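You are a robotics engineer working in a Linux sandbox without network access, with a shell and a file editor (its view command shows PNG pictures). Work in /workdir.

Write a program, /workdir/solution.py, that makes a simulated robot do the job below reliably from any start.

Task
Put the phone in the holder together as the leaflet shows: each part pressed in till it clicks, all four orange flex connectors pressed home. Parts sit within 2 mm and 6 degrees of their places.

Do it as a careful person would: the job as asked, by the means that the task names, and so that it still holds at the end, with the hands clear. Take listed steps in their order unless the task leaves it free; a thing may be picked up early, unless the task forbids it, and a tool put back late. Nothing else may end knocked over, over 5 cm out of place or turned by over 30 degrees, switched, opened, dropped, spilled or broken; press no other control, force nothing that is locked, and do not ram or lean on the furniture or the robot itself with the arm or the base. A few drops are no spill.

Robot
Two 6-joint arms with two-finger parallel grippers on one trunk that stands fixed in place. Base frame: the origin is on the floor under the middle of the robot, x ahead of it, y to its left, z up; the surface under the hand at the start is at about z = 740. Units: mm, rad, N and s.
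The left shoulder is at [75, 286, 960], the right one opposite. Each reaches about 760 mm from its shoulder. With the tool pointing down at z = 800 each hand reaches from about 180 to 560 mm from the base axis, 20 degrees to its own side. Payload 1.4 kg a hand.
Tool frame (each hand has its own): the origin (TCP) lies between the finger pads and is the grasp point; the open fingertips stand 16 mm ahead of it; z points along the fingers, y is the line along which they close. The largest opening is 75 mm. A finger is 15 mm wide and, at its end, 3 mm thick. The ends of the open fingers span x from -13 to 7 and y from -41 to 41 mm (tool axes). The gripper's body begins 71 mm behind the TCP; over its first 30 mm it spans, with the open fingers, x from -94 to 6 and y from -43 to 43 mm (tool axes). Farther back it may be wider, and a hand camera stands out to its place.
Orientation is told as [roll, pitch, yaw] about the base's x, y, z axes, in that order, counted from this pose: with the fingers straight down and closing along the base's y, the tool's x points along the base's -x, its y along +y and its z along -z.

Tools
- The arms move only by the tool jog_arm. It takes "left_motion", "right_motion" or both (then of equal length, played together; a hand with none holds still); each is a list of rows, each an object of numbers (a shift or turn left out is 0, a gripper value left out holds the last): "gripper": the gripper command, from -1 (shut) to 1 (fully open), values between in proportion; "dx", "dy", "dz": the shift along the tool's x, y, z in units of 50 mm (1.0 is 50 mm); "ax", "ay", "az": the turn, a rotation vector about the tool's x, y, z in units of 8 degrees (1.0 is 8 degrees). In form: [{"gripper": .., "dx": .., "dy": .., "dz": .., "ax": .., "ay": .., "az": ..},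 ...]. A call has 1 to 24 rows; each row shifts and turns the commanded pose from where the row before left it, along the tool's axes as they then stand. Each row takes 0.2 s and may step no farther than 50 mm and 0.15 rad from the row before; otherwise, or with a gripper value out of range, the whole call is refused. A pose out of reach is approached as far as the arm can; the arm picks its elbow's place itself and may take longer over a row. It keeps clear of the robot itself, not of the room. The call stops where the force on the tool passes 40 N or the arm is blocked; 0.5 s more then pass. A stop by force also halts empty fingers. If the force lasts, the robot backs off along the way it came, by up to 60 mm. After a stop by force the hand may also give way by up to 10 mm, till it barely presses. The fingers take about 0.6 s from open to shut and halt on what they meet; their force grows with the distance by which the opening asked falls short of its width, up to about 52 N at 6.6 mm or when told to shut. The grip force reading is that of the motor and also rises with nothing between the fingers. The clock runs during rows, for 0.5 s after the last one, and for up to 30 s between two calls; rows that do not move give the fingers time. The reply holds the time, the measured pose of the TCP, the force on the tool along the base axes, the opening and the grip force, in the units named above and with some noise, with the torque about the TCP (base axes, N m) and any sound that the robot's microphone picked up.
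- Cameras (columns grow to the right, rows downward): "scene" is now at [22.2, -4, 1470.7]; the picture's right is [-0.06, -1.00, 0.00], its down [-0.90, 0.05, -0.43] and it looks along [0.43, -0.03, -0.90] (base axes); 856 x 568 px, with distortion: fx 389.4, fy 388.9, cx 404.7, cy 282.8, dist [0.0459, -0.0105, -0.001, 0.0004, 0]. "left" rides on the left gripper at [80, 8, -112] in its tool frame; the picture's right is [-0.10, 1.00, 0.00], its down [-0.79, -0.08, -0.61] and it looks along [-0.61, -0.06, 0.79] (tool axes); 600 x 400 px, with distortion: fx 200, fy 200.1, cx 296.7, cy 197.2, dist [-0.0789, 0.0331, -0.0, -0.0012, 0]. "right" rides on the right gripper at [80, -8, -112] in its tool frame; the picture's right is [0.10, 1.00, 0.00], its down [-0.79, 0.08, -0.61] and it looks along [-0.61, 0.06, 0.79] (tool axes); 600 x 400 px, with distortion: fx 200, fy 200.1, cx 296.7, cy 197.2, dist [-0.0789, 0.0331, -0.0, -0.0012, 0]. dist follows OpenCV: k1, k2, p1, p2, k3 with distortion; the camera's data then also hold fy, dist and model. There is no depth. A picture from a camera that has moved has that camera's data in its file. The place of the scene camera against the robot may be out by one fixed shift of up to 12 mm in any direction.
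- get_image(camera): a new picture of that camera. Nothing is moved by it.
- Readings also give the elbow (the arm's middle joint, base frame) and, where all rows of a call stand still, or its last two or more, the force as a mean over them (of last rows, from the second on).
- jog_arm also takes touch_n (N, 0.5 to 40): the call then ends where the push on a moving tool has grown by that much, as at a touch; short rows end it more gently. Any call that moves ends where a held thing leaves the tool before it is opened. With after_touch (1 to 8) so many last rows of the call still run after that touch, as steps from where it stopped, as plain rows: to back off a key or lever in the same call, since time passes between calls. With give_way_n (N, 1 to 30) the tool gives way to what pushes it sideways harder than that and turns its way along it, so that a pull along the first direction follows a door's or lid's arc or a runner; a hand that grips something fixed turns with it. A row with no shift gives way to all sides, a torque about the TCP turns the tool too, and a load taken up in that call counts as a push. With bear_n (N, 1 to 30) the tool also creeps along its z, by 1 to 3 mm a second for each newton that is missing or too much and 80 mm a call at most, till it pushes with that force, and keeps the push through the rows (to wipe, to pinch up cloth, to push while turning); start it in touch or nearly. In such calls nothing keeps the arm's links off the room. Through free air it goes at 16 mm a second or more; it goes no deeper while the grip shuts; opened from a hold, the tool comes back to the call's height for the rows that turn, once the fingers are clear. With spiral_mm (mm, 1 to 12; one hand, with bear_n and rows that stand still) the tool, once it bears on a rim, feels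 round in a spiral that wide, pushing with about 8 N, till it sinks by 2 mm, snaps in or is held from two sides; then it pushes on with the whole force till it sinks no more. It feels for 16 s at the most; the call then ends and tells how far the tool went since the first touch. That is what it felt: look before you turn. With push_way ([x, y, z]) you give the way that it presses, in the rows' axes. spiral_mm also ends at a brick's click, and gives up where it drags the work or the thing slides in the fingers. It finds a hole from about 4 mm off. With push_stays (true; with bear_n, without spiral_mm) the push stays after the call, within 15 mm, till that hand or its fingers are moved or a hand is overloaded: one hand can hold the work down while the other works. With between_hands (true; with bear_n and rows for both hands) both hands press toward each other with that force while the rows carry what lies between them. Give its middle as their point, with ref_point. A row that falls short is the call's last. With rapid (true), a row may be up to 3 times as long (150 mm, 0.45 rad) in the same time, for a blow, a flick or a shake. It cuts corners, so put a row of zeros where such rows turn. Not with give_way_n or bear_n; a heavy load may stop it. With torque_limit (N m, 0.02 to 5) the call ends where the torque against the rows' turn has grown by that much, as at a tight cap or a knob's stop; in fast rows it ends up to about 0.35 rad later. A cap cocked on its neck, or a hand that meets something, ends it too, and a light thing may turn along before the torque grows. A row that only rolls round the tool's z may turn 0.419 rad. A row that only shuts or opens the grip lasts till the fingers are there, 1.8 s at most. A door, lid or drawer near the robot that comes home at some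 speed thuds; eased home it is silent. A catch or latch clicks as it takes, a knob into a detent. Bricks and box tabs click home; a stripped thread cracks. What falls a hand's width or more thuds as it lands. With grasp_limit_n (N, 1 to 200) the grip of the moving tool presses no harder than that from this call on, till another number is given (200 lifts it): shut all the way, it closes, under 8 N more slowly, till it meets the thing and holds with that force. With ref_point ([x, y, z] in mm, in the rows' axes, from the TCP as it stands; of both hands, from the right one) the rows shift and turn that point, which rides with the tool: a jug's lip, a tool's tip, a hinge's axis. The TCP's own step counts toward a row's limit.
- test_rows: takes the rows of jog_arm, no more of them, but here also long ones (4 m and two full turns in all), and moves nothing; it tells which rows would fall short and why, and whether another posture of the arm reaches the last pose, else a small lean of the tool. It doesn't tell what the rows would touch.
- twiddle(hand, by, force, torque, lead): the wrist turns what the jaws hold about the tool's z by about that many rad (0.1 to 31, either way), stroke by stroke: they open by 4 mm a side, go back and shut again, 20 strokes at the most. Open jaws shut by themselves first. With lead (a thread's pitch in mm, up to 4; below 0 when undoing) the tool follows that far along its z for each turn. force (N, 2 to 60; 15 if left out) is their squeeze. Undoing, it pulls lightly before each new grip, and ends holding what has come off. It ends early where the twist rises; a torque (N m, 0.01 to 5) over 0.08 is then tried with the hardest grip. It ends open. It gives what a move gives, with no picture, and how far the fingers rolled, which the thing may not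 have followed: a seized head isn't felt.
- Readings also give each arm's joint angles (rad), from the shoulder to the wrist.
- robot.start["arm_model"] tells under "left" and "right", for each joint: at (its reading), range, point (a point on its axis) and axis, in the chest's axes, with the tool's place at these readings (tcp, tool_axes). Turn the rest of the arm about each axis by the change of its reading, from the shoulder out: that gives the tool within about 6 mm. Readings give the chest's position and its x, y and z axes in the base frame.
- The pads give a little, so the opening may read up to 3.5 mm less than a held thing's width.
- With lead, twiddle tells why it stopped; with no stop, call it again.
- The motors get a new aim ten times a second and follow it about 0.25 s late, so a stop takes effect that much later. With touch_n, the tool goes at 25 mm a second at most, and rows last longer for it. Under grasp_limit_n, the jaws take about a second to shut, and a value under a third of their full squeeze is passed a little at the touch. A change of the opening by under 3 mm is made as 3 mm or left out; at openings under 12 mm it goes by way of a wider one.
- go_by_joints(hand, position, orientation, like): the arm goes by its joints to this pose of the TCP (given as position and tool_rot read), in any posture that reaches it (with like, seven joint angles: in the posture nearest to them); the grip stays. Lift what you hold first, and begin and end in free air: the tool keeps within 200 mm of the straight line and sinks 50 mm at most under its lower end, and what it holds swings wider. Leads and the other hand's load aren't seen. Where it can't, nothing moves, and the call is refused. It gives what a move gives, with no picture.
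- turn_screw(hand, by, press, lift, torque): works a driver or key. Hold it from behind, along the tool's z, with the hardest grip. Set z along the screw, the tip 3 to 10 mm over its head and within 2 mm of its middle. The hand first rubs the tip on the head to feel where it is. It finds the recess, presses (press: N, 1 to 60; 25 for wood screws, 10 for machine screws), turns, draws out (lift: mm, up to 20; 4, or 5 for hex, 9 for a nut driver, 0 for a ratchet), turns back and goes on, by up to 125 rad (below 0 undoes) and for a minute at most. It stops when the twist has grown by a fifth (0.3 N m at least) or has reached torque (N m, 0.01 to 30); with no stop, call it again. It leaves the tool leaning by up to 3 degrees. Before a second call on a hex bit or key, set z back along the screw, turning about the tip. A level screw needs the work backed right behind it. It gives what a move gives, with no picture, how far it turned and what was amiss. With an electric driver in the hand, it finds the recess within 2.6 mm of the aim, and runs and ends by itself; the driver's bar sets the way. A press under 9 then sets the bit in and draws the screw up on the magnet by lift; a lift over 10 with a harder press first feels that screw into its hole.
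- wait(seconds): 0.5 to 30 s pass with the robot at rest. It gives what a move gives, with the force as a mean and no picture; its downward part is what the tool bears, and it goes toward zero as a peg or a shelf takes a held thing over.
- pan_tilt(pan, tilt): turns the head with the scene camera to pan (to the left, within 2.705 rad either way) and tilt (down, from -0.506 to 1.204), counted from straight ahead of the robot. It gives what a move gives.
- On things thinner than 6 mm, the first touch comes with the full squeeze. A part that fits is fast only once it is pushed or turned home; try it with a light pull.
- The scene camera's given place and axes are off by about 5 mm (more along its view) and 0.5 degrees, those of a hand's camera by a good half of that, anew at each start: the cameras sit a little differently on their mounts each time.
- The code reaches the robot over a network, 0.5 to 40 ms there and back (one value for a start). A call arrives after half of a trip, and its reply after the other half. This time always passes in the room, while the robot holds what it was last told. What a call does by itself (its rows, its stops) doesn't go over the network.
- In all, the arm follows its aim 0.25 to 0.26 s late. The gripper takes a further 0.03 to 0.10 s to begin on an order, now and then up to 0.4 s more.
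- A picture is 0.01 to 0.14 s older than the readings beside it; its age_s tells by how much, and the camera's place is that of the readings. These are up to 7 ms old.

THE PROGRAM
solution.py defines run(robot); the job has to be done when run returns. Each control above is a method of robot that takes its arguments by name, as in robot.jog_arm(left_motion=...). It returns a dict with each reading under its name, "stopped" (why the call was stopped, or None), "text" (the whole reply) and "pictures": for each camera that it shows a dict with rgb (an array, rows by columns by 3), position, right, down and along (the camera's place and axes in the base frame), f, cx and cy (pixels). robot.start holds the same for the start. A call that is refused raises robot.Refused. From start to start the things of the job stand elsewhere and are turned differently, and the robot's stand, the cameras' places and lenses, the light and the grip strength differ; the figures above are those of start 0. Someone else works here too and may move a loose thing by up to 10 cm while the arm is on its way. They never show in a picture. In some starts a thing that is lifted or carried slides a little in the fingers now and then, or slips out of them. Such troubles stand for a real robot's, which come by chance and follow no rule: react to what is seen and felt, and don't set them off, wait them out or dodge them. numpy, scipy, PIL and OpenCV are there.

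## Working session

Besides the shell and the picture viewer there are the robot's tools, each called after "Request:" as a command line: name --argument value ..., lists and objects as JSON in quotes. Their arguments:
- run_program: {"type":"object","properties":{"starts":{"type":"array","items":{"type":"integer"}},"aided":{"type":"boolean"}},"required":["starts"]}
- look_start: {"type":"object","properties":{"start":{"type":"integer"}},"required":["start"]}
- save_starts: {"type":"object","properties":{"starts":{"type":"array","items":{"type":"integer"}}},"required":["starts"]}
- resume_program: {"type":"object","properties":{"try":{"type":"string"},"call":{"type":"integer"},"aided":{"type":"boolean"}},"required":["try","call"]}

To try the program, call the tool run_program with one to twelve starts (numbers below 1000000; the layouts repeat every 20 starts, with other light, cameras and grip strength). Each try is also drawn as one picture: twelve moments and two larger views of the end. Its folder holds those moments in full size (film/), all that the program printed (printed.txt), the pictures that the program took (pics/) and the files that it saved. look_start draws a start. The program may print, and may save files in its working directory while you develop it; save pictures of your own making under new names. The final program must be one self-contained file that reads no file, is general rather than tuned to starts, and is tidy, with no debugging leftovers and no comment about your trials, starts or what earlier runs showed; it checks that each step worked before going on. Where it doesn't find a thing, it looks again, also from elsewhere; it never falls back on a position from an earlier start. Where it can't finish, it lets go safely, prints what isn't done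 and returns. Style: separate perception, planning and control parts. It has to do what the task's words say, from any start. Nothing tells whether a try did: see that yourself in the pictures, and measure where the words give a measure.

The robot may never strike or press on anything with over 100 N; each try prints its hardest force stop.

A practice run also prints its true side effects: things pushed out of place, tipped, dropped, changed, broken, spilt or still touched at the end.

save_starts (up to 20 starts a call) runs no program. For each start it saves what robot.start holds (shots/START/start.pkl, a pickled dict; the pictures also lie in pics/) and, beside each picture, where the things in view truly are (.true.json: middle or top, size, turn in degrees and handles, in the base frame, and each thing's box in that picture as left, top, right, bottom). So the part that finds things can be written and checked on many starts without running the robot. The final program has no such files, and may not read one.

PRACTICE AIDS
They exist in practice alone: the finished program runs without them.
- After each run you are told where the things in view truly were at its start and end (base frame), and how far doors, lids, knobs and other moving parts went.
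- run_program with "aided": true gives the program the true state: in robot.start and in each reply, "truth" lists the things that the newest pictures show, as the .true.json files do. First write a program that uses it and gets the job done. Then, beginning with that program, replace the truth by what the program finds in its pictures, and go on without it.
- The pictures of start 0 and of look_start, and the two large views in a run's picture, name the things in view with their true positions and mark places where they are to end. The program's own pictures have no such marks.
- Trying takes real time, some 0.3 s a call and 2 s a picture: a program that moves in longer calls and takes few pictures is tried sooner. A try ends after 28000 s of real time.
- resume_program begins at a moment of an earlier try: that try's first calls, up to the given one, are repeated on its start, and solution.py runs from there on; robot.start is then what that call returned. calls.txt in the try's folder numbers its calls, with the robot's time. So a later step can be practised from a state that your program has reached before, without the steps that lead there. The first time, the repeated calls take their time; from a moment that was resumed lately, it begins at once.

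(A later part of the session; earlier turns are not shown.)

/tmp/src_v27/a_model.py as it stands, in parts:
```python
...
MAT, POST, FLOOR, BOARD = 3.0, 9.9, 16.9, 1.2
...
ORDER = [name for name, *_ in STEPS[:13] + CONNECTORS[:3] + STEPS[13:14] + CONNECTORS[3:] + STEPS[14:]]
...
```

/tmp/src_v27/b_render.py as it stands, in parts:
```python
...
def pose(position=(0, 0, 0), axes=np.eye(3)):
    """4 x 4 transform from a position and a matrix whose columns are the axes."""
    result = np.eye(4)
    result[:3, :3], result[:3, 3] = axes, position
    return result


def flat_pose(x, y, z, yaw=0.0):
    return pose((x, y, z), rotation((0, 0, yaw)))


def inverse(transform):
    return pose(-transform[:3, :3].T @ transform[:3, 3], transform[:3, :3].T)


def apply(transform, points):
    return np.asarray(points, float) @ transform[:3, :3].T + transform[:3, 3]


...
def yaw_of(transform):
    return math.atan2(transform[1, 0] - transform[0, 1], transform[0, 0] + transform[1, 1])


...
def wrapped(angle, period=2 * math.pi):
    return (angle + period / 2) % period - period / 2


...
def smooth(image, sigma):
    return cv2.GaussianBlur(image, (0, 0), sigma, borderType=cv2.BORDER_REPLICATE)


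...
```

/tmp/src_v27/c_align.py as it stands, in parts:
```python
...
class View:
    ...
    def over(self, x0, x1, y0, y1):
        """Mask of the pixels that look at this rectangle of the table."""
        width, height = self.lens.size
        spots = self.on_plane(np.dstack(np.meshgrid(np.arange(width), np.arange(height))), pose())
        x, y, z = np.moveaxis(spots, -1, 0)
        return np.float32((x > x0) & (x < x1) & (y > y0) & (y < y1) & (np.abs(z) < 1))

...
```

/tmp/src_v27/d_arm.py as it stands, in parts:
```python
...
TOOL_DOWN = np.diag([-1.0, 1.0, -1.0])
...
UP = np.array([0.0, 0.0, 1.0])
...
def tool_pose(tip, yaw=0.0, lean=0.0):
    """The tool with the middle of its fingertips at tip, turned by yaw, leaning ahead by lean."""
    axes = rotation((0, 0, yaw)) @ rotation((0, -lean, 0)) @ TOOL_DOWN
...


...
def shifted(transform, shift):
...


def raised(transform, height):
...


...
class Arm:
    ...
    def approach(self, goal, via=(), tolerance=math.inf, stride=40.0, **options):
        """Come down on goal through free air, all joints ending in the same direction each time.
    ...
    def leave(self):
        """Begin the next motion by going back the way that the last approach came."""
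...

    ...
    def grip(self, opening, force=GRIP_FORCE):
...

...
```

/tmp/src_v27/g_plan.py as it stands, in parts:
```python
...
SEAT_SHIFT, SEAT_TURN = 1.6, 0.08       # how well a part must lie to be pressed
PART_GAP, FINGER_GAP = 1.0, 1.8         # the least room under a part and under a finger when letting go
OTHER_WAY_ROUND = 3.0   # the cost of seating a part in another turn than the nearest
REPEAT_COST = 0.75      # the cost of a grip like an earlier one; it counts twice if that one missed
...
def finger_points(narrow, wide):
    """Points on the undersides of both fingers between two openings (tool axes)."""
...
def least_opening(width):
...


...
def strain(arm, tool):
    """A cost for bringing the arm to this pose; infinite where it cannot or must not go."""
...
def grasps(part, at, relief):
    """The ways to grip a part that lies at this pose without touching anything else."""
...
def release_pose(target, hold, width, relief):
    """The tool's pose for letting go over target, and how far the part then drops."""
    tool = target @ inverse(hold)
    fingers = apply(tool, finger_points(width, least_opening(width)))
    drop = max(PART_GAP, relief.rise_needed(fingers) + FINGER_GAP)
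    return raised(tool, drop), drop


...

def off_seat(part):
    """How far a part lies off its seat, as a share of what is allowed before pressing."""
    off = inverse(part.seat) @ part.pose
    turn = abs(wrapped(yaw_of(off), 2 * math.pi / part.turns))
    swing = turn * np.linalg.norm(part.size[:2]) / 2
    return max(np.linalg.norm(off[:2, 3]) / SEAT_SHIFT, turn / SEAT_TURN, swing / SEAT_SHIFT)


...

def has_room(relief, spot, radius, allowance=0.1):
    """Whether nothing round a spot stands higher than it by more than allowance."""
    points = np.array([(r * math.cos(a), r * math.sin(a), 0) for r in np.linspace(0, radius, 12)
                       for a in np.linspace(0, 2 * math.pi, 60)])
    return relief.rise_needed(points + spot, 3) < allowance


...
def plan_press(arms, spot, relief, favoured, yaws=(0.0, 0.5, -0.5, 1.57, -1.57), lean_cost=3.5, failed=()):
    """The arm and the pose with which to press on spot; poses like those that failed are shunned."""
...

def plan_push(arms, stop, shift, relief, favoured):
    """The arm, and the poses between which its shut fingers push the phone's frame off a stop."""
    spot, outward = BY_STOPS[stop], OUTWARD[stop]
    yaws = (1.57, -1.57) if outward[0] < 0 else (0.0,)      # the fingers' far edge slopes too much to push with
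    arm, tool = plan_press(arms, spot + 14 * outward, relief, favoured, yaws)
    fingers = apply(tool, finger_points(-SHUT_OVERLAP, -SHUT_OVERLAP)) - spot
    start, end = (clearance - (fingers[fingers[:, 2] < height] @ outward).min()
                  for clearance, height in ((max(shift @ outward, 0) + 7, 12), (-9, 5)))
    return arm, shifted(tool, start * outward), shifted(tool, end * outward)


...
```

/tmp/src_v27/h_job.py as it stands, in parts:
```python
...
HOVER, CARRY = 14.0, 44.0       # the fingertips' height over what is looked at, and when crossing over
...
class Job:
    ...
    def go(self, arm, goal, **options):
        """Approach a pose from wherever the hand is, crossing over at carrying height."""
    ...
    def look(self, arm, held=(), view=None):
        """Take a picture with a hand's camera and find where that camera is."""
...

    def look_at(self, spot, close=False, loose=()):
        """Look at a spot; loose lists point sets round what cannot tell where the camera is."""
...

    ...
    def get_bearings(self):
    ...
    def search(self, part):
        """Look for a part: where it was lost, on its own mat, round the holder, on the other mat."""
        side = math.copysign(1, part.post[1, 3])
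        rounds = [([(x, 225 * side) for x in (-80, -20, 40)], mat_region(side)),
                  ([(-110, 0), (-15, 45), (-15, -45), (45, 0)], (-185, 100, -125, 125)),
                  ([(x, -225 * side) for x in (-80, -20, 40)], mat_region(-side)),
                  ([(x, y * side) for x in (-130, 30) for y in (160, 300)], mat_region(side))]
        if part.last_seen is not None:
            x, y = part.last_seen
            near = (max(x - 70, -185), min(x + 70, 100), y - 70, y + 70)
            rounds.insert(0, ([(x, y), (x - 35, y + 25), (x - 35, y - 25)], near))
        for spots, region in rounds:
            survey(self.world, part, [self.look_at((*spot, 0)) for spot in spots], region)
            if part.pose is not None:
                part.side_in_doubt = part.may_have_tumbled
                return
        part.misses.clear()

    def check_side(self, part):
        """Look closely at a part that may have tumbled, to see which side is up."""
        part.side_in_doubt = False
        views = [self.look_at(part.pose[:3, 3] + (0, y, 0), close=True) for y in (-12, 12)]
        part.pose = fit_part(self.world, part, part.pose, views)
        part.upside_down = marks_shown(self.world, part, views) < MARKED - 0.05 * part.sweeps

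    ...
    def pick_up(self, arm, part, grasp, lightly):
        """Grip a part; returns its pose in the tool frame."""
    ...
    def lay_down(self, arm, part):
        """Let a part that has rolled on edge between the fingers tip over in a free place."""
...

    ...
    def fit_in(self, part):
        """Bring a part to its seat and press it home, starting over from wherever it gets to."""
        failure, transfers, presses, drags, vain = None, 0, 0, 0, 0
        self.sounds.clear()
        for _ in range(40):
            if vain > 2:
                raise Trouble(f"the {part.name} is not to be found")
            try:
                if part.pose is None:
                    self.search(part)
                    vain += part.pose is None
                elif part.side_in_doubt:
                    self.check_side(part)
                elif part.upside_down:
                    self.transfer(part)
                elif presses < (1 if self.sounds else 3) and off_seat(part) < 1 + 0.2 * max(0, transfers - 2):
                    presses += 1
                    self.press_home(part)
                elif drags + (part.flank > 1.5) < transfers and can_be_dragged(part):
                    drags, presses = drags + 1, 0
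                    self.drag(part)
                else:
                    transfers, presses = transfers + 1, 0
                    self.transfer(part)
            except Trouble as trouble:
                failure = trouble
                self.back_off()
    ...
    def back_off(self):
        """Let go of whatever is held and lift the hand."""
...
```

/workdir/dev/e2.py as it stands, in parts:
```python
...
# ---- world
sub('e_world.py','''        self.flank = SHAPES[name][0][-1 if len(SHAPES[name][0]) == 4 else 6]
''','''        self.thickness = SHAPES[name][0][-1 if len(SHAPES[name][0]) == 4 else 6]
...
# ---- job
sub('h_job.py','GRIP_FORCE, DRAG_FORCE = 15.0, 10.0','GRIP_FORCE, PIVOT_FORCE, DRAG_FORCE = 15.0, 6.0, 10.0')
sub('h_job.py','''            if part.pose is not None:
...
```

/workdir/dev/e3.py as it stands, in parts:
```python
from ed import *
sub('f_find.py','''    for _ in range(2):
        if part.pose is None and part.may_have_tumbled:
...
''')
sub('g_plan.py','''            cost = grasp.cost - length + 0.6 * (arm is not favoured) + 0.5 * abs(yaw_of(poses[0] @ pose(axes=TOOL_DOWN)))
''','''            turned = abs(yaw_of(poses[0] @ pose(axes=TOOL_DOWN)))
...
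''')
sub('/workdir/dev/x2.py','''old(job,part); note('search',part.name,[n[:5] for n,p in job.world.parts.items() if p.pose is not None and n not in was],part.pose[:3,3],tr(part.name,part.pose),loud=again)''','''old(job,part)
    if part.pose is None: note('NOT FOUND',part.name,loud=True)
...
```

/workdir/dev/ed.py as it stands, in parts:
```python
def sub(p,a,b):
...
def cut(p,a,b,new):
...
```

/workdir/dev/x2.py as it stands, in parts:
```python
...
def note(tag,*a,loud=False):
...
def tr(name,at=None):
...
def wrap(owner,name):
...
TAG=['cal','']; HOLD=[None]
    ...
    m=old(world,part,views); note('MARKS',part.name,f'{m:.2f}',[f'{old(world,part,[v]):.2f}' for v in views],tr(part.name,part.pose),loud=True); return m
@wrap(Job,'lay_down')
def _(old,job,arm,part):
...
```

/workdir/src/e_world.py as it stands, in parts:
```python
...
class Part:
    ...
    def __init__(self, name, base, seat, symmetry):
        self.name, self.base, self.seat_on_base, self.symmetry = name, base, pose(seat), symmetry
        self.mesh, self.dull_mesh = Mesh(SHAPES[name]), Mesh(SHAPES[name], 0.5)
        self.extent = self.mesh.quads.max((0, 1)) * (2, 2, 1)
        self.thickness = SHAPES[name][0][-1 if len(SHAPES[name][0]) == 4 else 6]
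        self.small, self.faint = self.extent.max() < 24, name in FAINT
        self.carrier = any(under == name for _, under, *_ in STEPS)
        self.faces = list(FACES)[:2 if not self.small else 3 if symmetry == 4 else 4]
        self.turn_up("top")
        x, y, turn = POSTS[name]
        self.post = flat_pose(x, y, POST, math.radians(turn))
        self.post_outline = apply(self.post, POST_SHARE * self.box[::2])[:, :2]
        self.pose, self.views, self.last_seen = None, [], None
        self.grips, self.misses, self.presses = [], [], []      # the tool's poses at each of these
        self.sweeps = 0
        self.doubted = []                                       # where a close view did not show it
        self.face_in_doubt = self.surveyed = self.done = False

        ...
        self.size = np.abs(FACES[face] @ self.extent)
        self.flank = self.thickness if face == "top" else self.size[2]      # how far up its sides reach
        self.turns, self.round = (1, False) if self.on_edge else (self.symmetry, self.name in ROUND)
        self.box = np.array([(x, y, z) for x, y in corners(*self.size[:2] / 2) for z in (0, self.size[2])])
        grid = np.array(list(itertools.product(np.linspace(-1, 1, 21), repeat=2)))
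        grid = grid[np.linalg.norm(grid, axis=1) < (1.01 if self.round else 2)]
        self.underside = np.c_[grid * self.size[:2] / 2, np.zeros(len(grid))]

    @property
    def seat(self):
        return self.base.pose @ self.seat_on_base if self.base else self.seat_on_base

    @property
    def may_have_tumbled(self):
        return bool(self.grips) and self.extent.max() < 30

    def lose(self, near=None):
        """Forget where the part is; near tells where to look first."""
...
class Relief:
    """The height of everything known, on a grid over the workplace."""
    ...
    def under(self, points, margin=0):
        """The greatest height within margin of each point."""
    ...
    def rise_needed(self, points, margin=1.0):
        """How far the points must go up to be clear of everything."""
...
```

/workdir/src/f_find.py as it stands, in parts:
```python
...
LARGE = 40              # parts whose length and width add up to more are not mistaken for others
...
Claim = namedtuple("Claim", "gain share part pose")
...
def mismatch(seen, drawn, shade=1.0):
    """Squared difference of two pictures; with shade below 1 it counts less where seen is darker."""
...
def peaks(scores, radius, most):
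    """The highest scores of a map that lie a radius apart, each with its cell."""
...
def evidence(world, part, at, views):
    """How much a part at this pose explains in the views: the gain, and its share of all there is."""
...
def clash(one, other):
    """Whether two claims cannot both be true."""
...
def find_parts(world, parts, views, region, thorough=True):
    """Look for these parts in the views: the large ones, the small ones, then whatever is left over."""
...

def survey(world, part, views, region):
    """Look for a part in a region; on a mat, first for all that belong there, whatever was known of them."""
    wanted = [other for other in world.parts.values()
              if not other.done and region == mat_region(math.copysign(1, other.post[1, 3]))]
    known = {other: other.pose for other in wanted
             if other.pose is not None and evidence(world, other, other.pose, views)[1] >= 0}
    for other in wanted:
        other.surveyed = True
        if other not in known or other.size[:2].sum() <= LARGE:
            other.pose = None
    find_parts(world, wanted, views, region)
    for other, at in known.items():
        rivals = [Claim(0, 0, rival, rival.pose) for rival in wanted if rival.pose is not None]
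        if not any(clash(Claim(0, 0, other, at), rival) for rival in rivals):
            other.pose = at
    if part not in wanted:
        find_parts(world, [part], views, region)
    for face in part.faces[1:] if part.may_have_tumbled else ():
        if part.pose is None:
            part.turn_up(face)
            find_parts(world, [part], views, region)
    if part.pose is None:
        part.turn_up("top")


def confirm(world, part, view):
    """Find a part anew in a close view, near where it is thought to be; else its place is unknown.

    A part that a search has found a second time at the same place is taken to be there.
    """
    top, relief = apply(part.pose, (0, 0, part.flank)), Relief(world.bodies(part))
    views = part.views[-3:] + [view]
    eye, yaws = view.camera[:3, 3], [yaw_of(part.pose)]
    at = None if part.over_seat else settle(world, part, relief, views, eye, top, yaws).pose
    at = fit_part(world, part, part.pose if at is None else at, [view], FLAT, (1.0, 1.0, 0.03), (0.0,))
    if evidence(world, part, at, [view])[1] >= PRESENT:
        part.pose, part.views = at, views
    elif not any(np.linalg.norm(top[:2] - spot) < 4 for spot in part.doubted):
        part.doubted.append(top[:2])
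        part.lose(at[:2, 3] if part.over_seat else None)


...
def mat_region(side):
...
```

```bash
cd /workdir; cp /tmp/src_v27/*.py src/; cat > /tmp/e1.py <<'EOF'
import sys; sys.path.insert(0,'/workdir/dev')
from ed import *
sub('e_world.py',"self.surveyed = self.done = False","self.surveyed = self.was_held = self.done = False")
cut('f_find.py','def survey(','def confirm(','''def survey(world, part, views, region):
    """Look for a part in a region; on a mat, first for all that belong there.

    The small ones are told apart anew, unless it was the hand that lost the part.
    """
    wanted = [other for other in world.parts.values()
              if not other.done and region == mat_region(math.copysign(1, other.post[1, 3]))]
    known = {other: other.pose for other in wanted
             if other.pose is not None and evidence(world, other, other.pose, views)[1] >= 0}
    for other in wanted:
        other.surveyed = True
        if other not in known or other.size[:2].sum() <= LARGE and not part.was_held:
            other.pose = None
    find_parts(world, wanted, views, region)
    for other, at in known.items():
        rivals = [Claim(0, 0, rival, rival.pose) for rival in wanted if rival.pose is not None]
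        if not any(clash(Claim(0, 0, other, at), rival) for rival in rivals):
            other.pose = at
    if part not in wanted:
        find_parts(world, [part], views, region)
    if part.pose is None and part.may_have_tumbled:
        part.upside_down = not part.upside_down
        find_parts(world, [part], views, region)
        part.upside_down ^= part.pose is None


def unknown_things(world, views, region):
    """Where the views agree that something unknown stands: how plainly, and its pose with x along its length.

    A drawing is least true at its edges, so differences count less there.
    """
    bodies, sums = world.bodies(), 0
    points = np.dstack(np.meshgrid(np.arange(*region[:2]), np.arange(*region[2:]), [0.0], indexing="ij"))
    points[..., 2] = Relief(bodies).under(points, 2)
    for view in views:
        drawn = view.drawn(view.whole, bodies)[0]
        edges = smooth(mismatch(drawn, smooth(drawn, 2)), 2.5)
        strange = np.minimum(mismatch(view.even, drawn, 0.6), 5000) / (1 + edges / 30)
        pixels = np.float32(view.pixels(points + 4 * UP).clip(-9, 9999))
        sums += cv2.remap(np.dstack([strange * view.usable, view.usable]), pixels, None, cv2.INTER_LINEAR)
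    strange = sums[..., 0] / (sums[..., 1] + 1)
    for score, (row, column) in peaks(10 * smooth(strange, 2.5), 12, 4):
        spread = cv2.moments(np.pad(strange, 9)[row:row + 19, column:column + 19] ** 2)
        yield score, flat_pose(*points[row, column], math.atan2(2 * spread["mu11"], spread["mu02"] - spread["mu20"]) / 2)


''')
sub('g_plan.py','''    fingers = apply(tool, finger_points(width, least_opening(width)))
    drop = max(PART_GAP, relief.rise_needed(fingers) + FINGER_GAP)
''','''    fingers = apply(tool, finger_points(width, least_opening(width)))
    gap = FINGER_GAP + 0.2 * (least_opening(width) - width - 4)     # fingers that open far could hook a wall
    drop = max(PART_GAP, relief.rise_needed(fingers) + gap)
''')
cut('g_plan.py','def off_seat(','def has_room(','''def turn_off_seat(part):
    """How far a part is turned off its seat, as a share of what is allowed before pressing."""
    turn = abs(wrapped(yaw_of(part.pose) - yaw_of(part.seat), 2 * math.pi / part.turns))
    return max(turn / SEAT_TURN, turn * np.linalg.norm(part.size[:2]) / 2 / SEAT_SHIFT)


def off_seat(part):
    """The same for its shift or its turn, whichever is worse."""
    return max(np.linalg.norm((part.pose - part.seat)[:2, 3]) / SEAT_SHIFT, turn_off_seat(part))


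def can_be_dragged(part):
    """Whether a part lies a little beside its seat, and would slide there under a fingertip."""
    off = (part.pose - part.seat)[:3, 3]
    return abs(off[2]) < 4 and 1.0 < np.linalg.norm(off[:2]) < min(7.0, 0.45 * part.size[:2].min())


''')
sub('g_plan.py','def plan_push(','''def plan_pinch(arms, spot, relief, favoured):
    """The arm and the pose with which to shut the fingers on whatever stands at spot, and on nothing known."""
    yaws = [wrapped(yaw_of(spot) + turn) for turn in (0, math.pi)]
    arm, tool = plan_press(arms, spot[:3, 3], relief, favoured, yaws)
    return arm, raised(tool, relief.rise_needed(apply(tool, finger_points(0, PINCH_OPENING))) + 2)


def plan_push(''')
sub('g_plan.py','OTHER_WAY_ROUND = 3.0 ','PINCH_OPENING = 18.0    # round a thing whose pose is not known\nOTHER_WAY_ROUND = 3.0 ')
sub('h_job.py','''        for spots, region in rounds:
            survey(self.world, part, [self.look_at((*spot, 0)) for spot in spots], region)
            if part.pose is not None:
                part.side_in_doubt = part.may_have_tumbled
                return
        part.misses.clear()
''','''        unknown = []
        for number, (spots, region) in enumerate(rounds):
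            views = [self.look_at((*spot, 0)) for spot in spots]
            survey(self.world, part, views, region)
            if part.pose is not None:
                part.side_in_doubt = part.may_have_tumbled
                return
            unknown += [(score / (1 + number), at) for score, at in unknown_things(self.world, views, region)]
        part.misses.clear()
        if part.may_have_tumbled:
            self.topple(part, [at for _, at in sorted(unknown, key=lambda thing: -thing[0])])

    def topple(self, part, spots):
        """Pinch at the likeliest of these spots: a part that stands on edge is caught there, or falls over."""
        tried = []
        for spot in spots:
            if len(tried) < 3 and all(np.linalg.norm((spot - other)[:2, 3]) > 10 for other in tried):
                tried.append(spot)
                arm, tool = plan_pinch(self.arms, spot, Relief(self.world.bodies()), self.active)
                self.go(arm, raised(tool, HOVER), opening=PINCH_OPENING)
                self.look(arm)
                arm.approach(tool, tolerance=1.3)
                arm.grip(0)
                arm.leave()
                if arm.opening > 0.5:
                    return self.lay_down(arm, part)
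''')
sub('h_job.py','''            part.misses.clear()
            return hold''','''            part.misses.clear()
            part.was_held = True
            return hold''')
sub('h_job.py','''                    self.search(part)
                    vain += part.pose is None
''','''                    vain += 1
                    self.search(part)
                    vain -= part.pose is not None
''')
sub('h_job.py',"if vain > 2:","if vain > 4:")
sub('h_job.py',"elif drags + (part.flank > 1.5) < transfers and can_be_dragged(part):","elif drags + (part.flank > 1.5 and turn_off_seat(part) > 1) < transfers and can_be_dragged(part):")
EOF
python /tmp/e1.py; awk 'length>120' src/*.py; grep -n "def wrapped" -A3 src/*.py; grep -n "def yaw_of" -A3 src/*.py
```

```text
        yield score, flat_pose(*points[row, column], math.atan2(2 * spread["mu11"], spread["mu02"] - spread["mu20"]) / 2)
src/b_render.py:51:def wrapped(angle, period=2 * math.pi):
src/b_render.py-52-    return (angle + period / 2) % period - period / 2
src/b_render.py-53-
src/b_render.py-54-
src/b_render.py:43:def yaw_of(transform):
src/b_render.py-44-    return math.atan2(transform[1, 0] - transform[0, 1], transform[0, 0] + transform[1, 1])
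src/b_render.py-45-
src/b_render.py-46-
```

```bash
cd /workdir; cat > /tmp/e1.py <<'EOF'
import sys; sys.path.insert(0,'/workdir/dev')
from ed import *
sub('f_find.py','''        spread = cv2.moments(np.pad(strange, 9)[row:row + 19, column:column + 19] ** 2)
        yield score, flat_pose(*points[row, column], math.atan2(2 * spread["mu11"], spread["mu02"] - spread["mu20"]) / 2)
''','''        blob = cv2.moments(np.pad(strange, 9)[row:row + 19, column:column + 19] ** 2)
        yield score, flat_pose(*points[row, column], math.atan2(2 * blob["mu11"], blob["mu02"] - blob["mu20"]) / 2)
''')
sub('h_job.py','''                    vain += 1
                    self.search(part)
                    vain -= part.pose is not None
''','''                    self.search(part)
                    vain += part.pose is None
''')
cut('h_job.py','''        if part.may_have_tumbled:
            self.topple(''','    def check_side','''        for _ in range(3 if unknown and part.may_have_tumbled else 0):
            _, spot = max(unknown, key=lambda thing: thing[0] / 4 ** part.pinches_near(thing[1]))
            try:
                if self.topple(part, spot):
                    return
            except Trouble:
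                self.back_off()

    def topple(self, part, spot):
        """Pinch at a spot where a part may stand on edge; returns whether it was caught, and laid down."""
        part.pinches.append(spot)
        arm, tool = plan_pinch(self.arms, spot, Relief(self.world.bodies()), self.active)
        self.go(arm, raised(tool, HOVER), opening=PINCH_OPENING)
        self.look(arm)
        arm.approach(tool, tolerance=1.3)
        arm.grip(0)
        arm.leave()
        caught = arm.opening > 0.5
        if caught:
            self.lay_down(arm, part)
        return caught

''')
sub('e_world.py','''        self.sweeps = 0
''','''        self.sweeps, self.pinches = 0, []
''')
sub('e_world.py','''    @property
    def over_seat(self):''','''    def pinches_near(self, at):
        return sum(np.linalg.norm((at - spot)[:2, 3]) < 6 for spot in self.pinches)

    @property
    def over_seat(self):''')
EOF
python /tmp/e1.py; cat >> dev/x2.py <<'EOF'
EOF
python - <<'EOF'
s=open('/workdir/dev/x2.py').read()
s=s.replace("@wrap(Job,'lay_down')","""@wrap(Job,'topple')
def _(old,job,part,spot):
    TAG[0]='pinch'; r=old(job,part,spot); note('PINCH',part.name,spot[:3,3],57*yaw_of(spot),r,tr(part.name),loud=True); return r
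@wrap(Job,'lay_down')""")
open('/workdir/dev/x2.py','w').write(s)
EOF
cat > dev/x6.py <<'EOF'
RNG=np.random.default_rng()
def stand(job,part,where):
    global LEANS
    W=job.world; keep=LEANS
    if part.pose is None: job.search(part)
    for _ in range(2):
        relief=Relief(W.bodies(part))
        LEANS=(0.76,-0.76)
        try: opts=[g for g in grasps(part,part.pose,relief) if not g.at_end and g.width>=part.size[:2].max()-0.1]
        finally: LEANS=keep
        best=None
        for g in sorted(opts,key=lambda g:g.cost):
            for arm in job.arms:
                pick=part.pose@inverse(g.hold)
                if strain(arm,pick)>2 or abs(yaw_of(pick@pose(axes=TOOL_DOWN)))>1.9: continue
                for yaw in RNG.permutation([0.2,0.9,-0.7,1.4,-1.3]):
                    tool=tool_pose(where,yaw,-g.lean); low=apply(tool@g.hold,part.box)[:,2].min()
                    tool=raised(tool,max(where[2]+0.6-low,relief.rise_needed(apply(tool,finger_points(g.width,g.width+5)))+0.6))
                    if strain(arm,tool)<2 and best is None: best=arm,g,tool
        if best is None: note('CANNOT STAND',part.name,loud=True); return
        arm,g,tool=best
        job.go(arm,raised(part.pose@inverse(g.hold),HOVER),opening=max(g.opening,26)); confirm(W,part,job.look(arm))
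        if part.pose is None: job.search(part); continue
        hold=job.pick_up(arm,part,g,False); part.lose(np.array(where))
        job.go(arm,raised(tool,8),stride=25); job.look(arm,held=[apply(hold,part.box*1.05)])
        arm.approach(tool,tolerance=0.8); arm.grip(max(13,g.width+5)); arm.leave(); arm.approach(raised(tool,HOVER)); arm.grip(40); job.look(arm)
        note('STOOD',part.name,np.array(where),tr(part.name),loud=True); return
_put=Job.put_down; SHIFTED=set()
def put_down(job,arm,part,hold,width,target,relief):
    if part.name not in SHIFTED and part.small and np.linalg.norm((target-part.seat)[:2,3])<1:
        SHIFTED.add(part.name); a=RNG.uniform(0,6.28); target=shifted(target,RNG.uniform(1.9,2.8)*np.array([math.cos(a),math.sin(a),0]))
    _put(job,arm,part,hold,width,target,relief)
Job.put_down=put_down
def assemble(job):
    job.get_bearings(); x=job.robot.origin
    plan={(376,0):{"earpiece":(5,-15,FLOOR),"vibration motor":(-85,-40,0),"brass shield":(-80,-200,MAT)},
          (376,100):{"light sensor":(-90,40,0),"tin shield":(-88,190,MAT),"earphone jack":(-80,-195,MAT)},
          (426,100):{"selfie camera":(-88,190,MAT),"main camera":(-90,20,0),"vibration motor":(-5,0,FLOOR)},
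          (426,50):{"earpiece":(-88,250,MAT),"copper shield":(-90,30,0),"loudspeaker":(-90,-50,0)}}.get(x,{})
    for name in ORDER[:13]:
        part=job.world.parts[name]
        if part.base and not part.base.done: continue
        try:
            if name in plan: SHIFTED.add(name); stand(job,part,plan[name])
        except Trouble: job.back_off()
        try: job.fit_in(part)
        except Trouble as t: note('FAILED',name,t,loud=True); job.back_off(); part.done=True; part.pose=None if not part.carrier else part.seat
Job.assemble=assemble
EOF
sed -i 's/if vain > 4:/if vain > 3:/' src/h_job.py; ./mk.sh dev/x2.py dev/x6.py; awk 'length>120' src/*.py
```

```text
(no output)
```

Request:
run_program --starts '[560,563,565,567]' --aided true

```text
start 560: the program ran to its end; ended at 2146 s after 923 calls; force stops 0; side effects: none; picture: runs/048_start560/film.png
truly, at the start (base frame, mm): earpiece middle [257.0, 204.0, 745.0], turned -101.0 degrees; light sensor middle [261.0, 275.0, 752.0], turned -85.0 degrees; logic board middle [421.0, 174.0, 751.0], turned -96.0 degrees; copper shield middle [356.0, 181.0, 744.0], turned -82.0 degrees; tin shield middle [291.0, 254.0, 744.0], turned -88.0 degrees; main camera middle [327.0, 268.0, 745.0], turned -74.0 degrees; wide-angle camera middle [364.0, 225.0, 752.0], turned -95.0 degrees; port board middle [264.0, -165.0, 752.0], turned -79.0 degrees; brass shield middle [316.0, -283.0, 744.0], turned -73.0 degrees; vibration motor middle [264.0, -287.0, 752.0], turned -90.0 degrees; loudspeaker middle [355.0, -206.0, 745.0], turned -116.0 degrees; earphone jack middle [279.0, -236.0, 745.0], turned -69.0 degrees; pouch battery middle [418.0, -183.0, 752.0], turned -87.0 degrees; camera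 cover middle [423.0, 274.0, 750.0], turned -91.0 degrees; speaker cover middle [418.0, -287.0, 750.0], turned -94.0 degrees; display connector middle [381.0, 28.0, 765.0], turned to 120.0 degrees (shut 0.0, open 125.0)
truly, at the end (base frame, mm): selfie camera middle [376.0, 76.0, 760.0], turned 0.0 degrees; earpiece middle [396.0, 76.0, 759.0], turned -90.0 degrees; light sensor middle [357.0, 76.0, 759.0], turned -85.0 degrees; logic board middle [376.0, 52.0, 758.0], turned -90.0 degrees; copper shield middle [377.0, 58.0, 760.0], turned -90.0 degrees; tin shield middle [398.0, 59.0, 760.0], turned -90.0 degrees; main camera middle [356.0, 62.0, 760.0], turned -89.0 degrees; wide-angle camera middle [354.0, 43.0, 760.0], turned -90.0 degrees; port board middle [376.0, -65.0, 759.0], turned -90.0 degrees; brass shield middle [376.0, -65.0, 760.0], turned 90.0 degrees; vibration motor middle [404.0, -58.0, 759.0], turned 10.0 degrees; loudspeaker middle [352.0, -64.0, 759.0], turned -90.0 degrees; earphone jack middle [398.0, -72.0, 759.0], turned -92.0 degrees; pouch battery middle [418.0, -183.0, 752.0], turned -87.0 degrees; camera cover middle [423.0, 274.0, 750.0], turned -91.0 degrees; speaker cover middle [411.0, -287.0, 750.0], turned -95.0 degrees
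truly, parts that move: display connector turns from 0 (shut) to 125 (open) degrees: 120 at the start, 120 to 120 on the way, 120 at the end; port connector turns from 0 (shut) to 125 (open) degrees: 120 at the start, 120 to 120 on the way, 120 at the end; fingerprint connector turns from 0 (shut) to 125 (open) degrees: 120 at the start, 120 to 120 on the way, 120 at the end; pouch battery connector turns from 0 (shut) to 125 (open) degrees: 95 at the start, 95 to 95 on the way, 95 at the end
 16.9] False T[-2.1 0.5 1.6] y-19 t90/0
1228 c400 p113 MARKS earpiece -0.04 ['-0.08', '0.01'] T[-1.4 0.8 1.6] y-27 t90/0
1243 c407 p114 SWING earpiece left [-114 148.2 7.8] [-118.4 179.4 7] 97.5 [0.1 -0.6 -0.8]
1283 c426 p118 search earpiece ['earpi'] [-115.7 177.7 3] False T[-0.3 0.3 0.5] y-0 t0/0
1293 c431 p120 MARKS earpiece 0.61 ['0.55', '0.67'] T[-0.3 0.3 0.5] y-0 t0/0
1404 c493 p129 put tin shie [2 -2.2 0] [1.6 -2.4 -0.8] 0.94 T[2.3 -3 1.9] y-0 t0/0 1
1419 c507 p129 drag tin shield 14
1443 c522 p132 put copper s [-1.9 2.2 0] [-1.3 2.7 0] 0.96 T[-1.5 3.1 0.9] y-0 t0/0 1
1462 c540 p132 drag copper shield 18
1536 c583 p139 put main cam [2.2 -1.8 0] [2.3 -2.1 -0.7] 0.85 T[2.4 -1.8 0.8] y-0 t0/0 2
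1561 c604 p140 drag main camera 21
1634 c639 p144 TROUBLE the left hand has come down on something
1657 c651 p147 search brass shield ['brass'] [-71.2 -199.9 3] False T[0.2 -0.1 0] y-0 t180/0
1668 c657 p149 MARKS brass shield -0.01 ['0.03', '-0.04'] T[0.1 -0.3 0] y1 t180/0
1682 c664 p150 SWING brass shield right [-56.7 -228.1 11.2] [-51.3 -266.4 7.9] 97.5 [-0.1 0.6 -0.8]
1719 c681 p153 TROUBLE the right hand has come down on something
1734 c694 p154 SWING brass shield right [-56.7 -228.1 11.2] [-51.3 -266.4 7.9] 97.5 [-0.1 0.6 -0.8]
1771 c711 p158 search brass shield ['brass'] [-51.6 -258.2 3] False T[-0.4 0.2 0] y1 t0/0
1783 c717 p160 MARKS brass shield 0.79 ['0.86', '0.72'] T[-0.5 0 0] y0 t0/0
1846 c749 p166 GONE vibration motor T[0 0.1 0.6] y0 t0/0
1864 c757 p169 search vibration motor ['vibra'] [-112.1 -287 9.9] False T[0.1 0 0.6] y0 t0/0
1885 c762 p170 TRUSTED vibration motor T[0.1 0 0.6] y0 t0/0
1898 c767 p170 TROUBLE the left hand has come down on something
1913 c776 p173 search vibration motor ['vibra'] [-92.2 -44.4 0] False T[0.2 0.4 0.5] y12 t0/0
1920 c780 p175 MARKS vibration motor 0.88 ['0.85', '0.91'] T[0.1 0.5 0.5] y12 t0/0
1971 c808 p179 TROUBLE the right hand has come down on something
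1989 c818 p182 search earphone jack ['earph'] [-96.6 -235.6 3] False T[-0.4 -0.4 0] y0 t0/0
2000 c824 p184 MARKS earphone jack 1.75 ['1.72', '1.78'] T[-0.4 -0.5 0] y-0 t0/0
2035 c844 p188 put earphone [1.8 1.8 0] [2.9 2.3 1.3] 0.94 T[3.4 2.2 1.1] y1 t0/0 2
2102 c886 p194 put loudspea [-1.3 -1.8 0] [-1.4 -1.7 2.8] 0.90 T[-1.5 -1.4 1.3] y2 t0/0 1
2126 c910 p195 drag loudspeaker 24
2146 c923 p195 FINAL unseen ['pouch', 'speak', 'camer'] light [0 0.2 0.6] y5 t0 vibra [0.6 0.3 0.6] y10 t0 selfi [0 0.2 1.5] y0 t0
done 13 0 clock 2146 calls 923 pics 196 real 2699 cpu 571

start 563: the program ran to its end; ended at 906 s after 492 calls; force stops 0; side effects: none; picture: runs/048_start563/film.png
truly, at the start (base frame, mm): selfie camera middle [261.0, 255.0, 752.0], turned -82.0 degrees; earpiece middle [259.0, 287.0, 745.0], turned -76.0 degrees; light sensor middle [261.0, 375.0, 752.0], turned -85.0 degrees; logic board middle [417.0, 270.0, 751.0], turned -99.0 degrees; copper shield middle [308.0, 276.0, 744.0], turned -71.0 degrees; tin shield middle [311.0, 376.0, 744.0], turned -83.0 degrees; main camera middle [447.0, 322.0, 745.0], turned -83.0 degrees; wide-angle camera middle [364.0, 325.0, 752.0], turned -95.0 degrees; port board middle [270.0, -64.0, 752.0], turned -84.0 degrees; brass shield middle [310.0, -93.0, 744.0], turned -119.0 degrees; vibration motor middle [264.0, -187.0, 752.0], turned -90.0 degrees; loudspeaker middle [356.0, -104.0, 745.0], turned -92.0 degrees; earphone jack middle [266.0, -114.0, 745.0], turned -79.0 degrees; pouch battery middle [418.0, -83.0, 752.0], turned -87.0 degrees; camera cover middle [420.0, 375.0, 750.0], turned -84.0 degrees; speaker cover middle [331.0, -188.0, 744.0], turned -95.0 degrees
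truly, at the end (base frame, mm): logic board middle [376.0, 151.0, 758.0], turned -91.0 degrees; copper shield middle [377.0, 157.0, 760.0], turned -90.0 degrees; tin shield middle [398.0, 158.0, 760.0], turned -89.0 degrees; main camera middle [356.0, 161.0, 760.0], turned -90.0 degrees; wide-angle camera middle [354.0, 143.0, 760.0], turned -90.0 degrees; port board middle [376.0, 34.0, 759.0], turned -90.0 degrees; brass shield middle [376.0, 34.0, 760.0], turned -90.0 degrees; vibration motor middle [404.0, 41.0, 759.0], turned -88.0 degrees; loudspeaker middle [352.0, 35.0, 759.0], turned -90.0 degrees; earphone jack middle [398.0, 28.0, 759.0], turned -90.0 degrees; pouch battery middle [417.0, -83.0, 752.0], turned -86.0 degrees; camera cover middle [420.0, 375.0, 750.0], turned -84.0 degrees; speaker cover middle [331.0, -188.0, 744.0], turned -95.0 degrees; round cell middle [258.0, -430.0, 752.0], turned -90.0 degrees; round cell middle [307.0, -430.0, 752.0], turned 90.0 degrees; round cell middle [357.0, -430.0, 752.0], turned -90.0 degrees
truly, parts that move: display connector turns from 0 (shut) to 125 (open) degrees: 120 at the start, 120 to 120 on the way, 120 at the end; pouch battery connector turns from 0 (shut) to 125 (open) degrees: 95 at the start, 95 to 95 on the way, 95 at the end; port connector turns from 0 (shut) to 125 (open) degrees: 120 at the start, 120 to 120 on the way, 120 at the end; fingerprint connector turns from 0 (shut) to 125 (open) degrees: 120 at the start, 120 to 120 on the way, 120 at the end
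125 c55 p14 TROUBLE the left hand has come down on something
142 c65 p17 search light sensor ['light'] [-78.2 35.4 0] False T[-0.8 -0.4 1.5] y-33 t90/0
149 c69 p19 MARKS light sensor 0.01 ['0.07', '-0.05'] T[-1.5 0.7 1.5] y-35 t90/0
163 c76 p20 SWING light sensor left [-114.4 268.2 7.8] [-117.1 299.6 7] 94.5 [0 -0.6 -0.8]
215 c101 p24 search light sensor ['light'] [-117.9 294.8 3] False T[-0.1 0.2 0.5] y-0 t0/0
225 c106 p26 MARKS light sensor 1.77 ['1.85', '1.74'] T[-0.1 0.1 0.5] y-0 t0/0
337 c170 p37 put earpiece [2.3 -0.6 0] [2.1 -0.4 -0.1] 0.93 T[1.9 -0.8 1.6] y0 t1/0 2
366 c193 p40 drag earpiece 23
425 c225 p44 CANNOT STAND tin shield
588 c318 p59 put main cam [1.9 -0.3 0] [2.7 -0.1 0.4] 0.81 T[2.2 -0.7 1.8] y-0 t0/0 2
616 c337 p60 drag main camera 19
809 c429 p76 TROUBLE the right hand has come down on something
880 c470 p82 put loudspea [-2.3 2 0] [-2.5 1.7 1] 0.91 T[-2.5 1.6 1.3] y1 t0/0 1
902 c489 p82 drag loudspeaker 19
906 c492 p82 FINAL unseen ['pouch', 'speak', 'camer']
done 13 0 clock 906 calls 492 pics 83 real 1328 cpu 88

start 565: the program ran to its end; ended at 1996 s after 943 calls; force stops 34, the hardest at 64 N; side effects: none; picture: runs/048_start565/film.png
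truly, at the start (base frame, mm): earpiece middle [351.0, 382.0, 745.0], turned -110.0 degrees; light sensor middle [311.0, 375.0, 752.0], turned -85.0 degrees; logic board middle [466.0, 265.0, 751.0], turned -95.0 degrees; copper shield middle [339.0, 285.0, 744.0], turned -101.0 degrees; tin shield middle [403.0, 258.0, 744.0], turned -82.0 degrees; main camera middle [397.0, 356.0, 745.0], turned -78.0 degrees; port board middle [313.0, -93.0, 745.0], turned -82.0 degrees; brass shield middle [372.0, -174.0, 744.0], turned -81.0 degrees; vibration motor middle [314.0, -187.0, 752.0], turned -90.0 degrees; loudspeaker middle [406.0, -87.0, 745.0], turned -106.0 degrees; earphone jack middle [358.0, -123.0, 745.0], turned -81.0 degrees; pouch battery middle [469.0, -89.0, 752.0], turned -92.0 degrees; camera cover middle [483.0, 371.0, 750.0], turned -83.0 degrees; speaker cover middle [468.0, -187.0, 750.0], turned -94.0 degrees; phone frame middle [426.0, 100.0, 757.0], turned -90.0 degrees; round cell middle [308.0, -430.0, 752.0], turned -90.0 degrees
truly, at the end (base frame, mm): selfie camera middle [426.0, 176.0, 759.0], turned -90.0 degrees; earpiece middle [446.0, 176.0, 759.0], turned -86.0 degrees; light sensor middle [407.0, 176.0, 759.0], turned -100.0 degrees; logic board middle [426.0, 152.0, 758.0], turned -89.0 degrees; copper shield middle [426.0, 158.0, 760.0], turned -89.0 degrees; tin shield middle [447.0, 159.0, 760.0], turned -89.0 degrees; main camera middle [405.0, 161.0, 760.0], turned -89.0 degrees; wide-angle camera middle [404.0, 143.0, 760.0], turned -89.0 degrees; port board middle [426.0, 35.0, 759.0], turned -90.0 degrees; brass shield middle [426.0, 35.0, 760.0], turned -91.0 degrees; vibration motor middle [421.0, 98.0, 762.0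], turned -9.0 degrees; loudspeaker middle [402.0, 36.0, 759.0], turned -88.0 degrees; earphone jack middle [448.0, 28.0, 759.0], turned -90.0 degrees; pouch battery middle [462.0, -93.0, 752.0], turned -98.0 degrees; camera cover middle [483.0, 371.0, 750.0], turned -83.0 degrees; speaker cover middle [468.0, -187.0, 750.0], turned -94.0 degrees
truly, parts that move: pouch battery connector turns from 0 (shut) to 125 (open) degrees: 95 at the start, 95 to 95 on the way, 95 at the end; display connector turns from 0 (shut) to 125 (open) degrees: 120 at the start, 120 to 120 on the way, 120 at the end
e tool passed its limit at 54 N (the readings are from after the stop); the commanded pose is no
1815 c832 p199 TROUBLE the right arm stopped: stopped in row 3 (right hand): the force on the tool passed its limit at 54 N (the readings are from after the sto
1818 c834 p199 >> stopped in row 3 (right hand): the force on the tool passed its limit at 64 N (the readings are from after the stop); the commanded pose is no
1819 c835 p199 >> stopped in row 3 (right hand): the force on the tool passed its limit at 64 N (the readings are from after the stop); the commanded pose is no
1820 c836 p199 >> stopped in row 3 (right hand): the force on the tool passed its limit at 46 N (the readings are from after the stop); the commanded pose is no
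1820 c837 p199 >> right hand out of reach, approached as far as the arm can: row 1 (row 1: joint 5 at its end (1 is at the shoulder); short by 22.0 mm and 0.035
1822 c839 p199 >> stopped in row 1 (right hand): the force on the tool passed its limit at 50 N (the readings are from after the stop); the commanded pose is no
1822 c839 p199 TROUBLE the right arm stopped: stopped in row 1 (right hand): the force on the tool passed its limit at 50 N (the readings are from after the sto
1824 c841 p199 >> right hand out of reach, approached as far as the arm can: row 1 (row 1: joint 5 at its end (1 is at the shoulder); short by 44.0 mm and 0.035
1827 c843 p199 >> right hand out of reach, approached as far as the arm can: row 7 (row 7: joint 4 at its end (1 is at the shoulder); short by 5.0 mm and 0.087 
1827 c843 p199 TROUBLE the right arm fell short
1831 c846 p199 >> right hand out of reach, approached as far as the arm can: row 6 (row 6: the arm can't take that pose from this posture; short by 3.0 mm and 0
1831 c846 p199 TROUBLE the right arm fell short
1835 c849 p199 >> right hand out of reach, approached as far as the arm can: row 8 (row 8: joint 4 at its end (1 is at the shoulder); short by 3.0 mm and 0.105 
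1835 c849 p199 TROUBLE the right arm fell short
1852 c859 p202 search earphone jack ['earph'] [8.5 -110 0] False T[0.5 0 0] y-0 t0/0
1861 c863 p204 MARKS earphone jack 1.49 ['1.31', '1.68'] T[0.8 -0.1 0] y-0 t0/0
1949 c910 p210 put loudspea [-1.7 -1.8 0] [-0.9 -1.8 3.7] 0.67 T[-2.5 -1.4 1.3] y1 t7/0 1
1975 c930 p211 drag loudspeaker 20
1996 c943 p211 FINAL unseen ['pouch', 'speak', 'camer'] light [0 0.2 0.6] y-10 t0 earpi [-0.1 0.2 0.6] y4 t0 vibra [-32.4 56.3 3.6] y-9 t90
done 13 0 clock 1996 calls 943 pics 212 real 2414 cpu 346

start 567: the program crashed; ended at 2582 s after 1341 calls; force stops 14, the hardest at 63 N; side effects: ph main camera is still touched; picture: runs/048_start567/film.png
truly, at the start (base frame, mm): earpiece middle [307.0, 243.0, 745.0], turned -98.0 degrees; light sensor middle [311.0, 325.0, 752.0], turned -85.0 degrees; logic board middle [472.0, 220.0, 751.0], turned -85.0 degrees; copper shield middle [411.0, 218.0, 744.0], turned -77.0 degrees; tin shield middle [314.0, 294.0, 744.0], turned -75.0 degrees; main camera middle [359.0, 322.0, 745.0], turned -97.0 degrees; port board middle [327.0, -113.0, 750.0], turned -84.0 degrees; brass shield middle [370.0, -100.0, 744.0], turned -94.0 degrees; vibration motor middle [314.0, -237.0, 752.0], turned -90.0 degrees; loudspeaker middle [406.0, -135.0, 745.0], turned -99.0 degrees; earphone jack middle [384.0, -225.0, 745.0], turned -94.0 degrees; pouch battery middle [468.0, -133.0, 752.0], turned -87.0 degrees; camera cover middle [473.0, 323.0, 750.0], turned -91.0 degrees; speaker cover middle [468.0, -237.0, 750.0], turned -94.0 degrees; phone frame middle [426.0, 50.0, 757.0], turned -90.0 degrees; phone leaflet middle [700.0, 147.0, 873.0], turned -96.0 degrees
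truly, at the end (base frame, mm): selfie camera middle [424.0, 126.0, 760.0], turned -90.0 degrees; earpiece middle [446.0, 126.0, 759.0], turned -91.0 degrees; light sensor middle [407.0, 126.0, 759.0], turned -94.0 degrees; logic board middle [426.0, 102.0, 758.0], turned -90.0 degrees; copper shield middle [272.0, 107.0, 741.0], turned -86.0 degrees; tin shield middle [447.0, 109.0, 760.0], turned -90.0 degrees; main camera middle [406.0, 112.0, 760.0], turned -90.0 degrees; wide-angle camera middle [414.0, 275.0, 752.0], turned -95.0 degrees; port board middle [327.0, -113.0, 750.0], turned -84.0 degrees; brass shield middle [370.0, -100.0, 744.0], turned -94.0 degrees; vibration motor middle [314.0, -237.0, 752.0], turned -90.0 degrees; loudspeaker middle [406.0, -135.0, 745.0], turned -99.0 degrees; earphone jack middle [384.0, -225.0, 745.0], turned -94.0 degrees; pouch battery middle [468.0, -133.0, 752.0], turned -87.0 degrees; camera cover middle [473.0, 323.0, 750.0], turned -91.0 degrees; speaker cover middle [468.0, -237.0, 750.0], turned -94.0 degrees
truly, parts that move: display connector turns from 0 (shut) to 125 (open) degrees: 120 at the start, 120 to 120 on the way, 120 at the end; fingerprint connector turns from 0 (shut) to 125 (open) degrees: 120 at the start, 120 to 120 on the way, 120 at the end; port connector turns from 0 (shut) to 125 (open) degrees: 120 at the start, 120 to 120 on the way, 120 at the end
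 short by 3.0 mm and 0.0 ra
2406 c1240 p179 >> left hand out of reach, approached as far as the arm can: row 1 (row 1: joint 4 at its end (1 is at the shoulder); short by 4.0 mm and 0.0 ra
2463 c1268 p183 put main cam [-1.6 2.7 0] [-1.5 1.7 -4.3] 0.87 T[-2.3 1.8 1.8] y-4 t0/0 2
2501 c1294 p186 NOT THERE main camera [0 0 -4.3] T[-9.3 1.8 0.8] y1 t5/0
2501 c1294 p186 drag main camera 26
2513 c1301 p189 search main camera ['main '] [-29.8 63.1 19.5] False T[-0.2 -0.1 -0.7] y0 t5/0
2521 c1305 p191 MARKS main camera 0.91 ['0.89', '0.94'] T[-0.1 -0.2 -0.7] y1 t5/0
2534 c1311 p192 TROUBLE the left hand does not get to [-29.  63.  22.]
2548 c1321 p195 search main camera ['main '] [-30.1 62.4 19.5] False T[0.1 -0.4 -0.6] y0 t5/0
2556 c1325 p197 MARKS main camera 0.91 ['0.88', '0.94'] T[0.1 -0.5 -0.6] y0 t5/0
Traceback (most recent call last):
  File "solution.py", line 2491, in run
    _run(SPY)
    ~~~~^^^^^
  File "solution.py", line 2339, in run
    job.assemble()
    ~~~~~~~~~~~~^^
  File "solution.py", line 2544, in assemble
    try: job.fit_in(part)
         ~~~~~~~~~~^^^^^^
  File "solution.py", line 2272, in fit_in
    self.press_home(part)
    ~~~~~~~~~~~~~~~^^^^^^
  File "solution.py", line 2235, in press_home
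    self.press(arm, gap, 0.2)
    ~~~~~~~~~~^^^^^^^^^^^^^^^
  File "solution.py", line 2387, in <lambda>
    new=lambda *a,**k: f(old,*a,**k)
                       ~^^^^^^^^^^^^
  File "solution.py", line 2450, in _
    n=len(LOG); z=tip_of(arm.tool); old(job,arm,gap,sway); r=arm.latched
                                    ~~~^^^^^^^^^^^^^^^^^^
  File "solution.py", line 2200, in press
    arm.touch_down(gap)
    ~~~~~~~~~~~~~~^^^^^
  File "solution.py", line 913, in touch_down
    self.push_on(step)
    ~~~~~~~~~~~~^^^^^^
  File "solution.py", line 906, in push_on
    self.run([self.kinematics.solve(raised(here, -step), self.command)[0] - self.sag
    ~~~~~~~~^^^^^^^^^^^^^^^^^^^^^^^^^^^^^^^^^^^^^^^^^^^^^^^^^^^^^^^^^^^^^^^^^^^^^^^^
  File "solution.py", line 844, in run
    self.command = led[-1]
                   ~~~^^^^
IndexError: list index out of range
```

```bash
cd /workdir; awk '$1>=100 && $1<=1300' runs/048_start560/notes.txt | grep -v "  sw \| held " | cut -c1-150
```

```text
102 c47 p13 grip l [0.4 0 -0.4] 5.4 6.0 lean 0.0 yaw 5.7 n 3
121 c58 p16 put light se [-0.2 2.6 0] [-0.2 1.5 3.8] 0.76 T[0 1.2 1.6] y-1 t34/0 2
140 c67 p17 press light se True [5.1 -2.1 9] [-17.8 77.4 22.7] [0.6 1.8 -2.9] l 0.00 n 2
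147 c71 p18 hover selfie c [-59.5 164.3 9.9] [0 0.1 0 0.1] 0.74 T[-0.5 -0.3 0.5] y2 t0/0
152 c74 p18 grip l [0.2 0 -0.4] 5.4 6.0 lean 0.0 yaw -1.6 n 3
177 c88 p21 put selfie c [2.1 1.5 0] [2.8 0.9 0] 0.67 T[2 1.2 2.5] y10 t20/0 2
186 c92 p22 hover selfie c [1.9 76 18.1] [-0.8 -0.6 0 0] 0.36 T[0.1 1 1.3] y10 t20/0
191 c96 p22 TROUBLE the fingers missed the selfie camera
302 c134 p35 search selfie camera ['selfi', 'port ', 'brass', 'vibra', 'earph', 'louds', 'pouch', 'speak'] [15.1 -193.6 14.9] True T[-15.1 268.6 4.5] 
341 c139 p37 MARKS selfie camera 0.01 ['-0.00', '0.02'] T[-13.8 268 4.5] y-4 t90/0
345 c141 p38 GONE selfie camera T[-13.8 268 4.5] y-4 t90/0
345 c141 p38 TROUBLE the selfie camera is no longer where it was
528 c189 p53 PINCH selfie camera [-21 183 5] 10.9 False T 0 75 21 y0.0 t90 
541 c195 p54 PINCH selfie camera [4 -7 16.9] 78.4 False T 0 75 21 y0.0 t90 
554 c201 p55 PINCH selfie camera [-21 183 5] 10.9 False T 0 75 21 y0.0 t90 
554 c201 p55 NOT FOUND selfie camera
735 c248 p70 PINCH selfie camera [0 -30 16.9] 89.1 False T 0 75 21 y0.0 t90 
746 c253 p71 PINCH selfie camera [4 20 16.9] 11.0 False T 0 75 21 y0.0 t90 
754 c257 p72 PINCH selfie camera [-1 -18 16.9] 76.3 False T 0 75 21 y0.0 t90 
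754 c257 p72 NOT FOUND selfie camera
935 c303 p87 PINCH selfie camera [27 262 9.9] 70.8 False T?
949 c309 p88 PINCH selfie camera [4 -7 16.9] 78.3 False T?
961 c315 p89 PINCH selfie camera [-21 183 5] 11.0 False T 0 75 21 y0.0 t90 
961 c315 p89 NOT FOUND selfie camera
1131 c360 p104 PINCH selfie camera [8 -204 3] 86.2 False T 0 75 21 y0.0 t90 
1131 c360 p104 TROUBLE no hand can press at [  68. -136.    3.]
1148 c367 p105 PINCH selfie camera [-122 -171 11.1] -72.2 False T 0 75 21 y0.0 t90 
1148 c367 p105 NOT FOUND selfie camera
1148 c367 p105 FAILED selfie camera the selfie camera is not to be found
1148 c367 p105 TROUBLE the selfie camera is not to be found
1164 c373 p106 hover earpiece [-118.9 204.8 3] [0 0.7 0 -0.1] 0.28 T[-0.1 -0.8 0.5] y1 t0/0
1174 c378 p106 grip l [0.4 0 -0.6] 12.2 13.0 lean -0.8 yaw -101.4 n 5
1194 c389 p108 STOOD earpiece [5 -15 16.9] T 4 -18 20 y143.0 t90 
1210 c396 p111 search earpiece ['earpi'] [6.1 -18.5 16.9] False T[-2.1 0.5 1.6] y-19 t90/0
1228 c400 p113 MARKS earpiece -0.04 ['-0.08', '0.01'] T[-1.4 0.8 1.6] y-27 t90/0
1238 c404 p114 hover earpiece [4.3 -21.3 16.9] [-1 -2.4 0 0.4] 0.62 T[-0.3 3.3 1.6] y-28 t90/0
1243 c407 p114 grip l [-1 0 0.3] 12.6 13.0 lean -0.6 yaw -98.7 n 3
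1243 c407 p114 SWING earpiece left [-114 148.2 7.8] [-118.4 179.4 7] 97.5 [0.1 -0.6 -0.8]
1283 c426 p118 search earpiece ['earpi'] [-115.7 177.7 3] False T[-0.3 0.3 0.5] y-0 t0/0
1293 c431 p120 MARKS earpiece 0.61 ['0.55', '0.67'] T[-0.3 0.3 0.5] y-0 t0/0
1298 c433 p121 hover earpiece [-115.8 177.7 3] [-0.1 -0.1 0 -0.2] 0.87 T[-0.2 0.3 0.5] y0 t0/0
```

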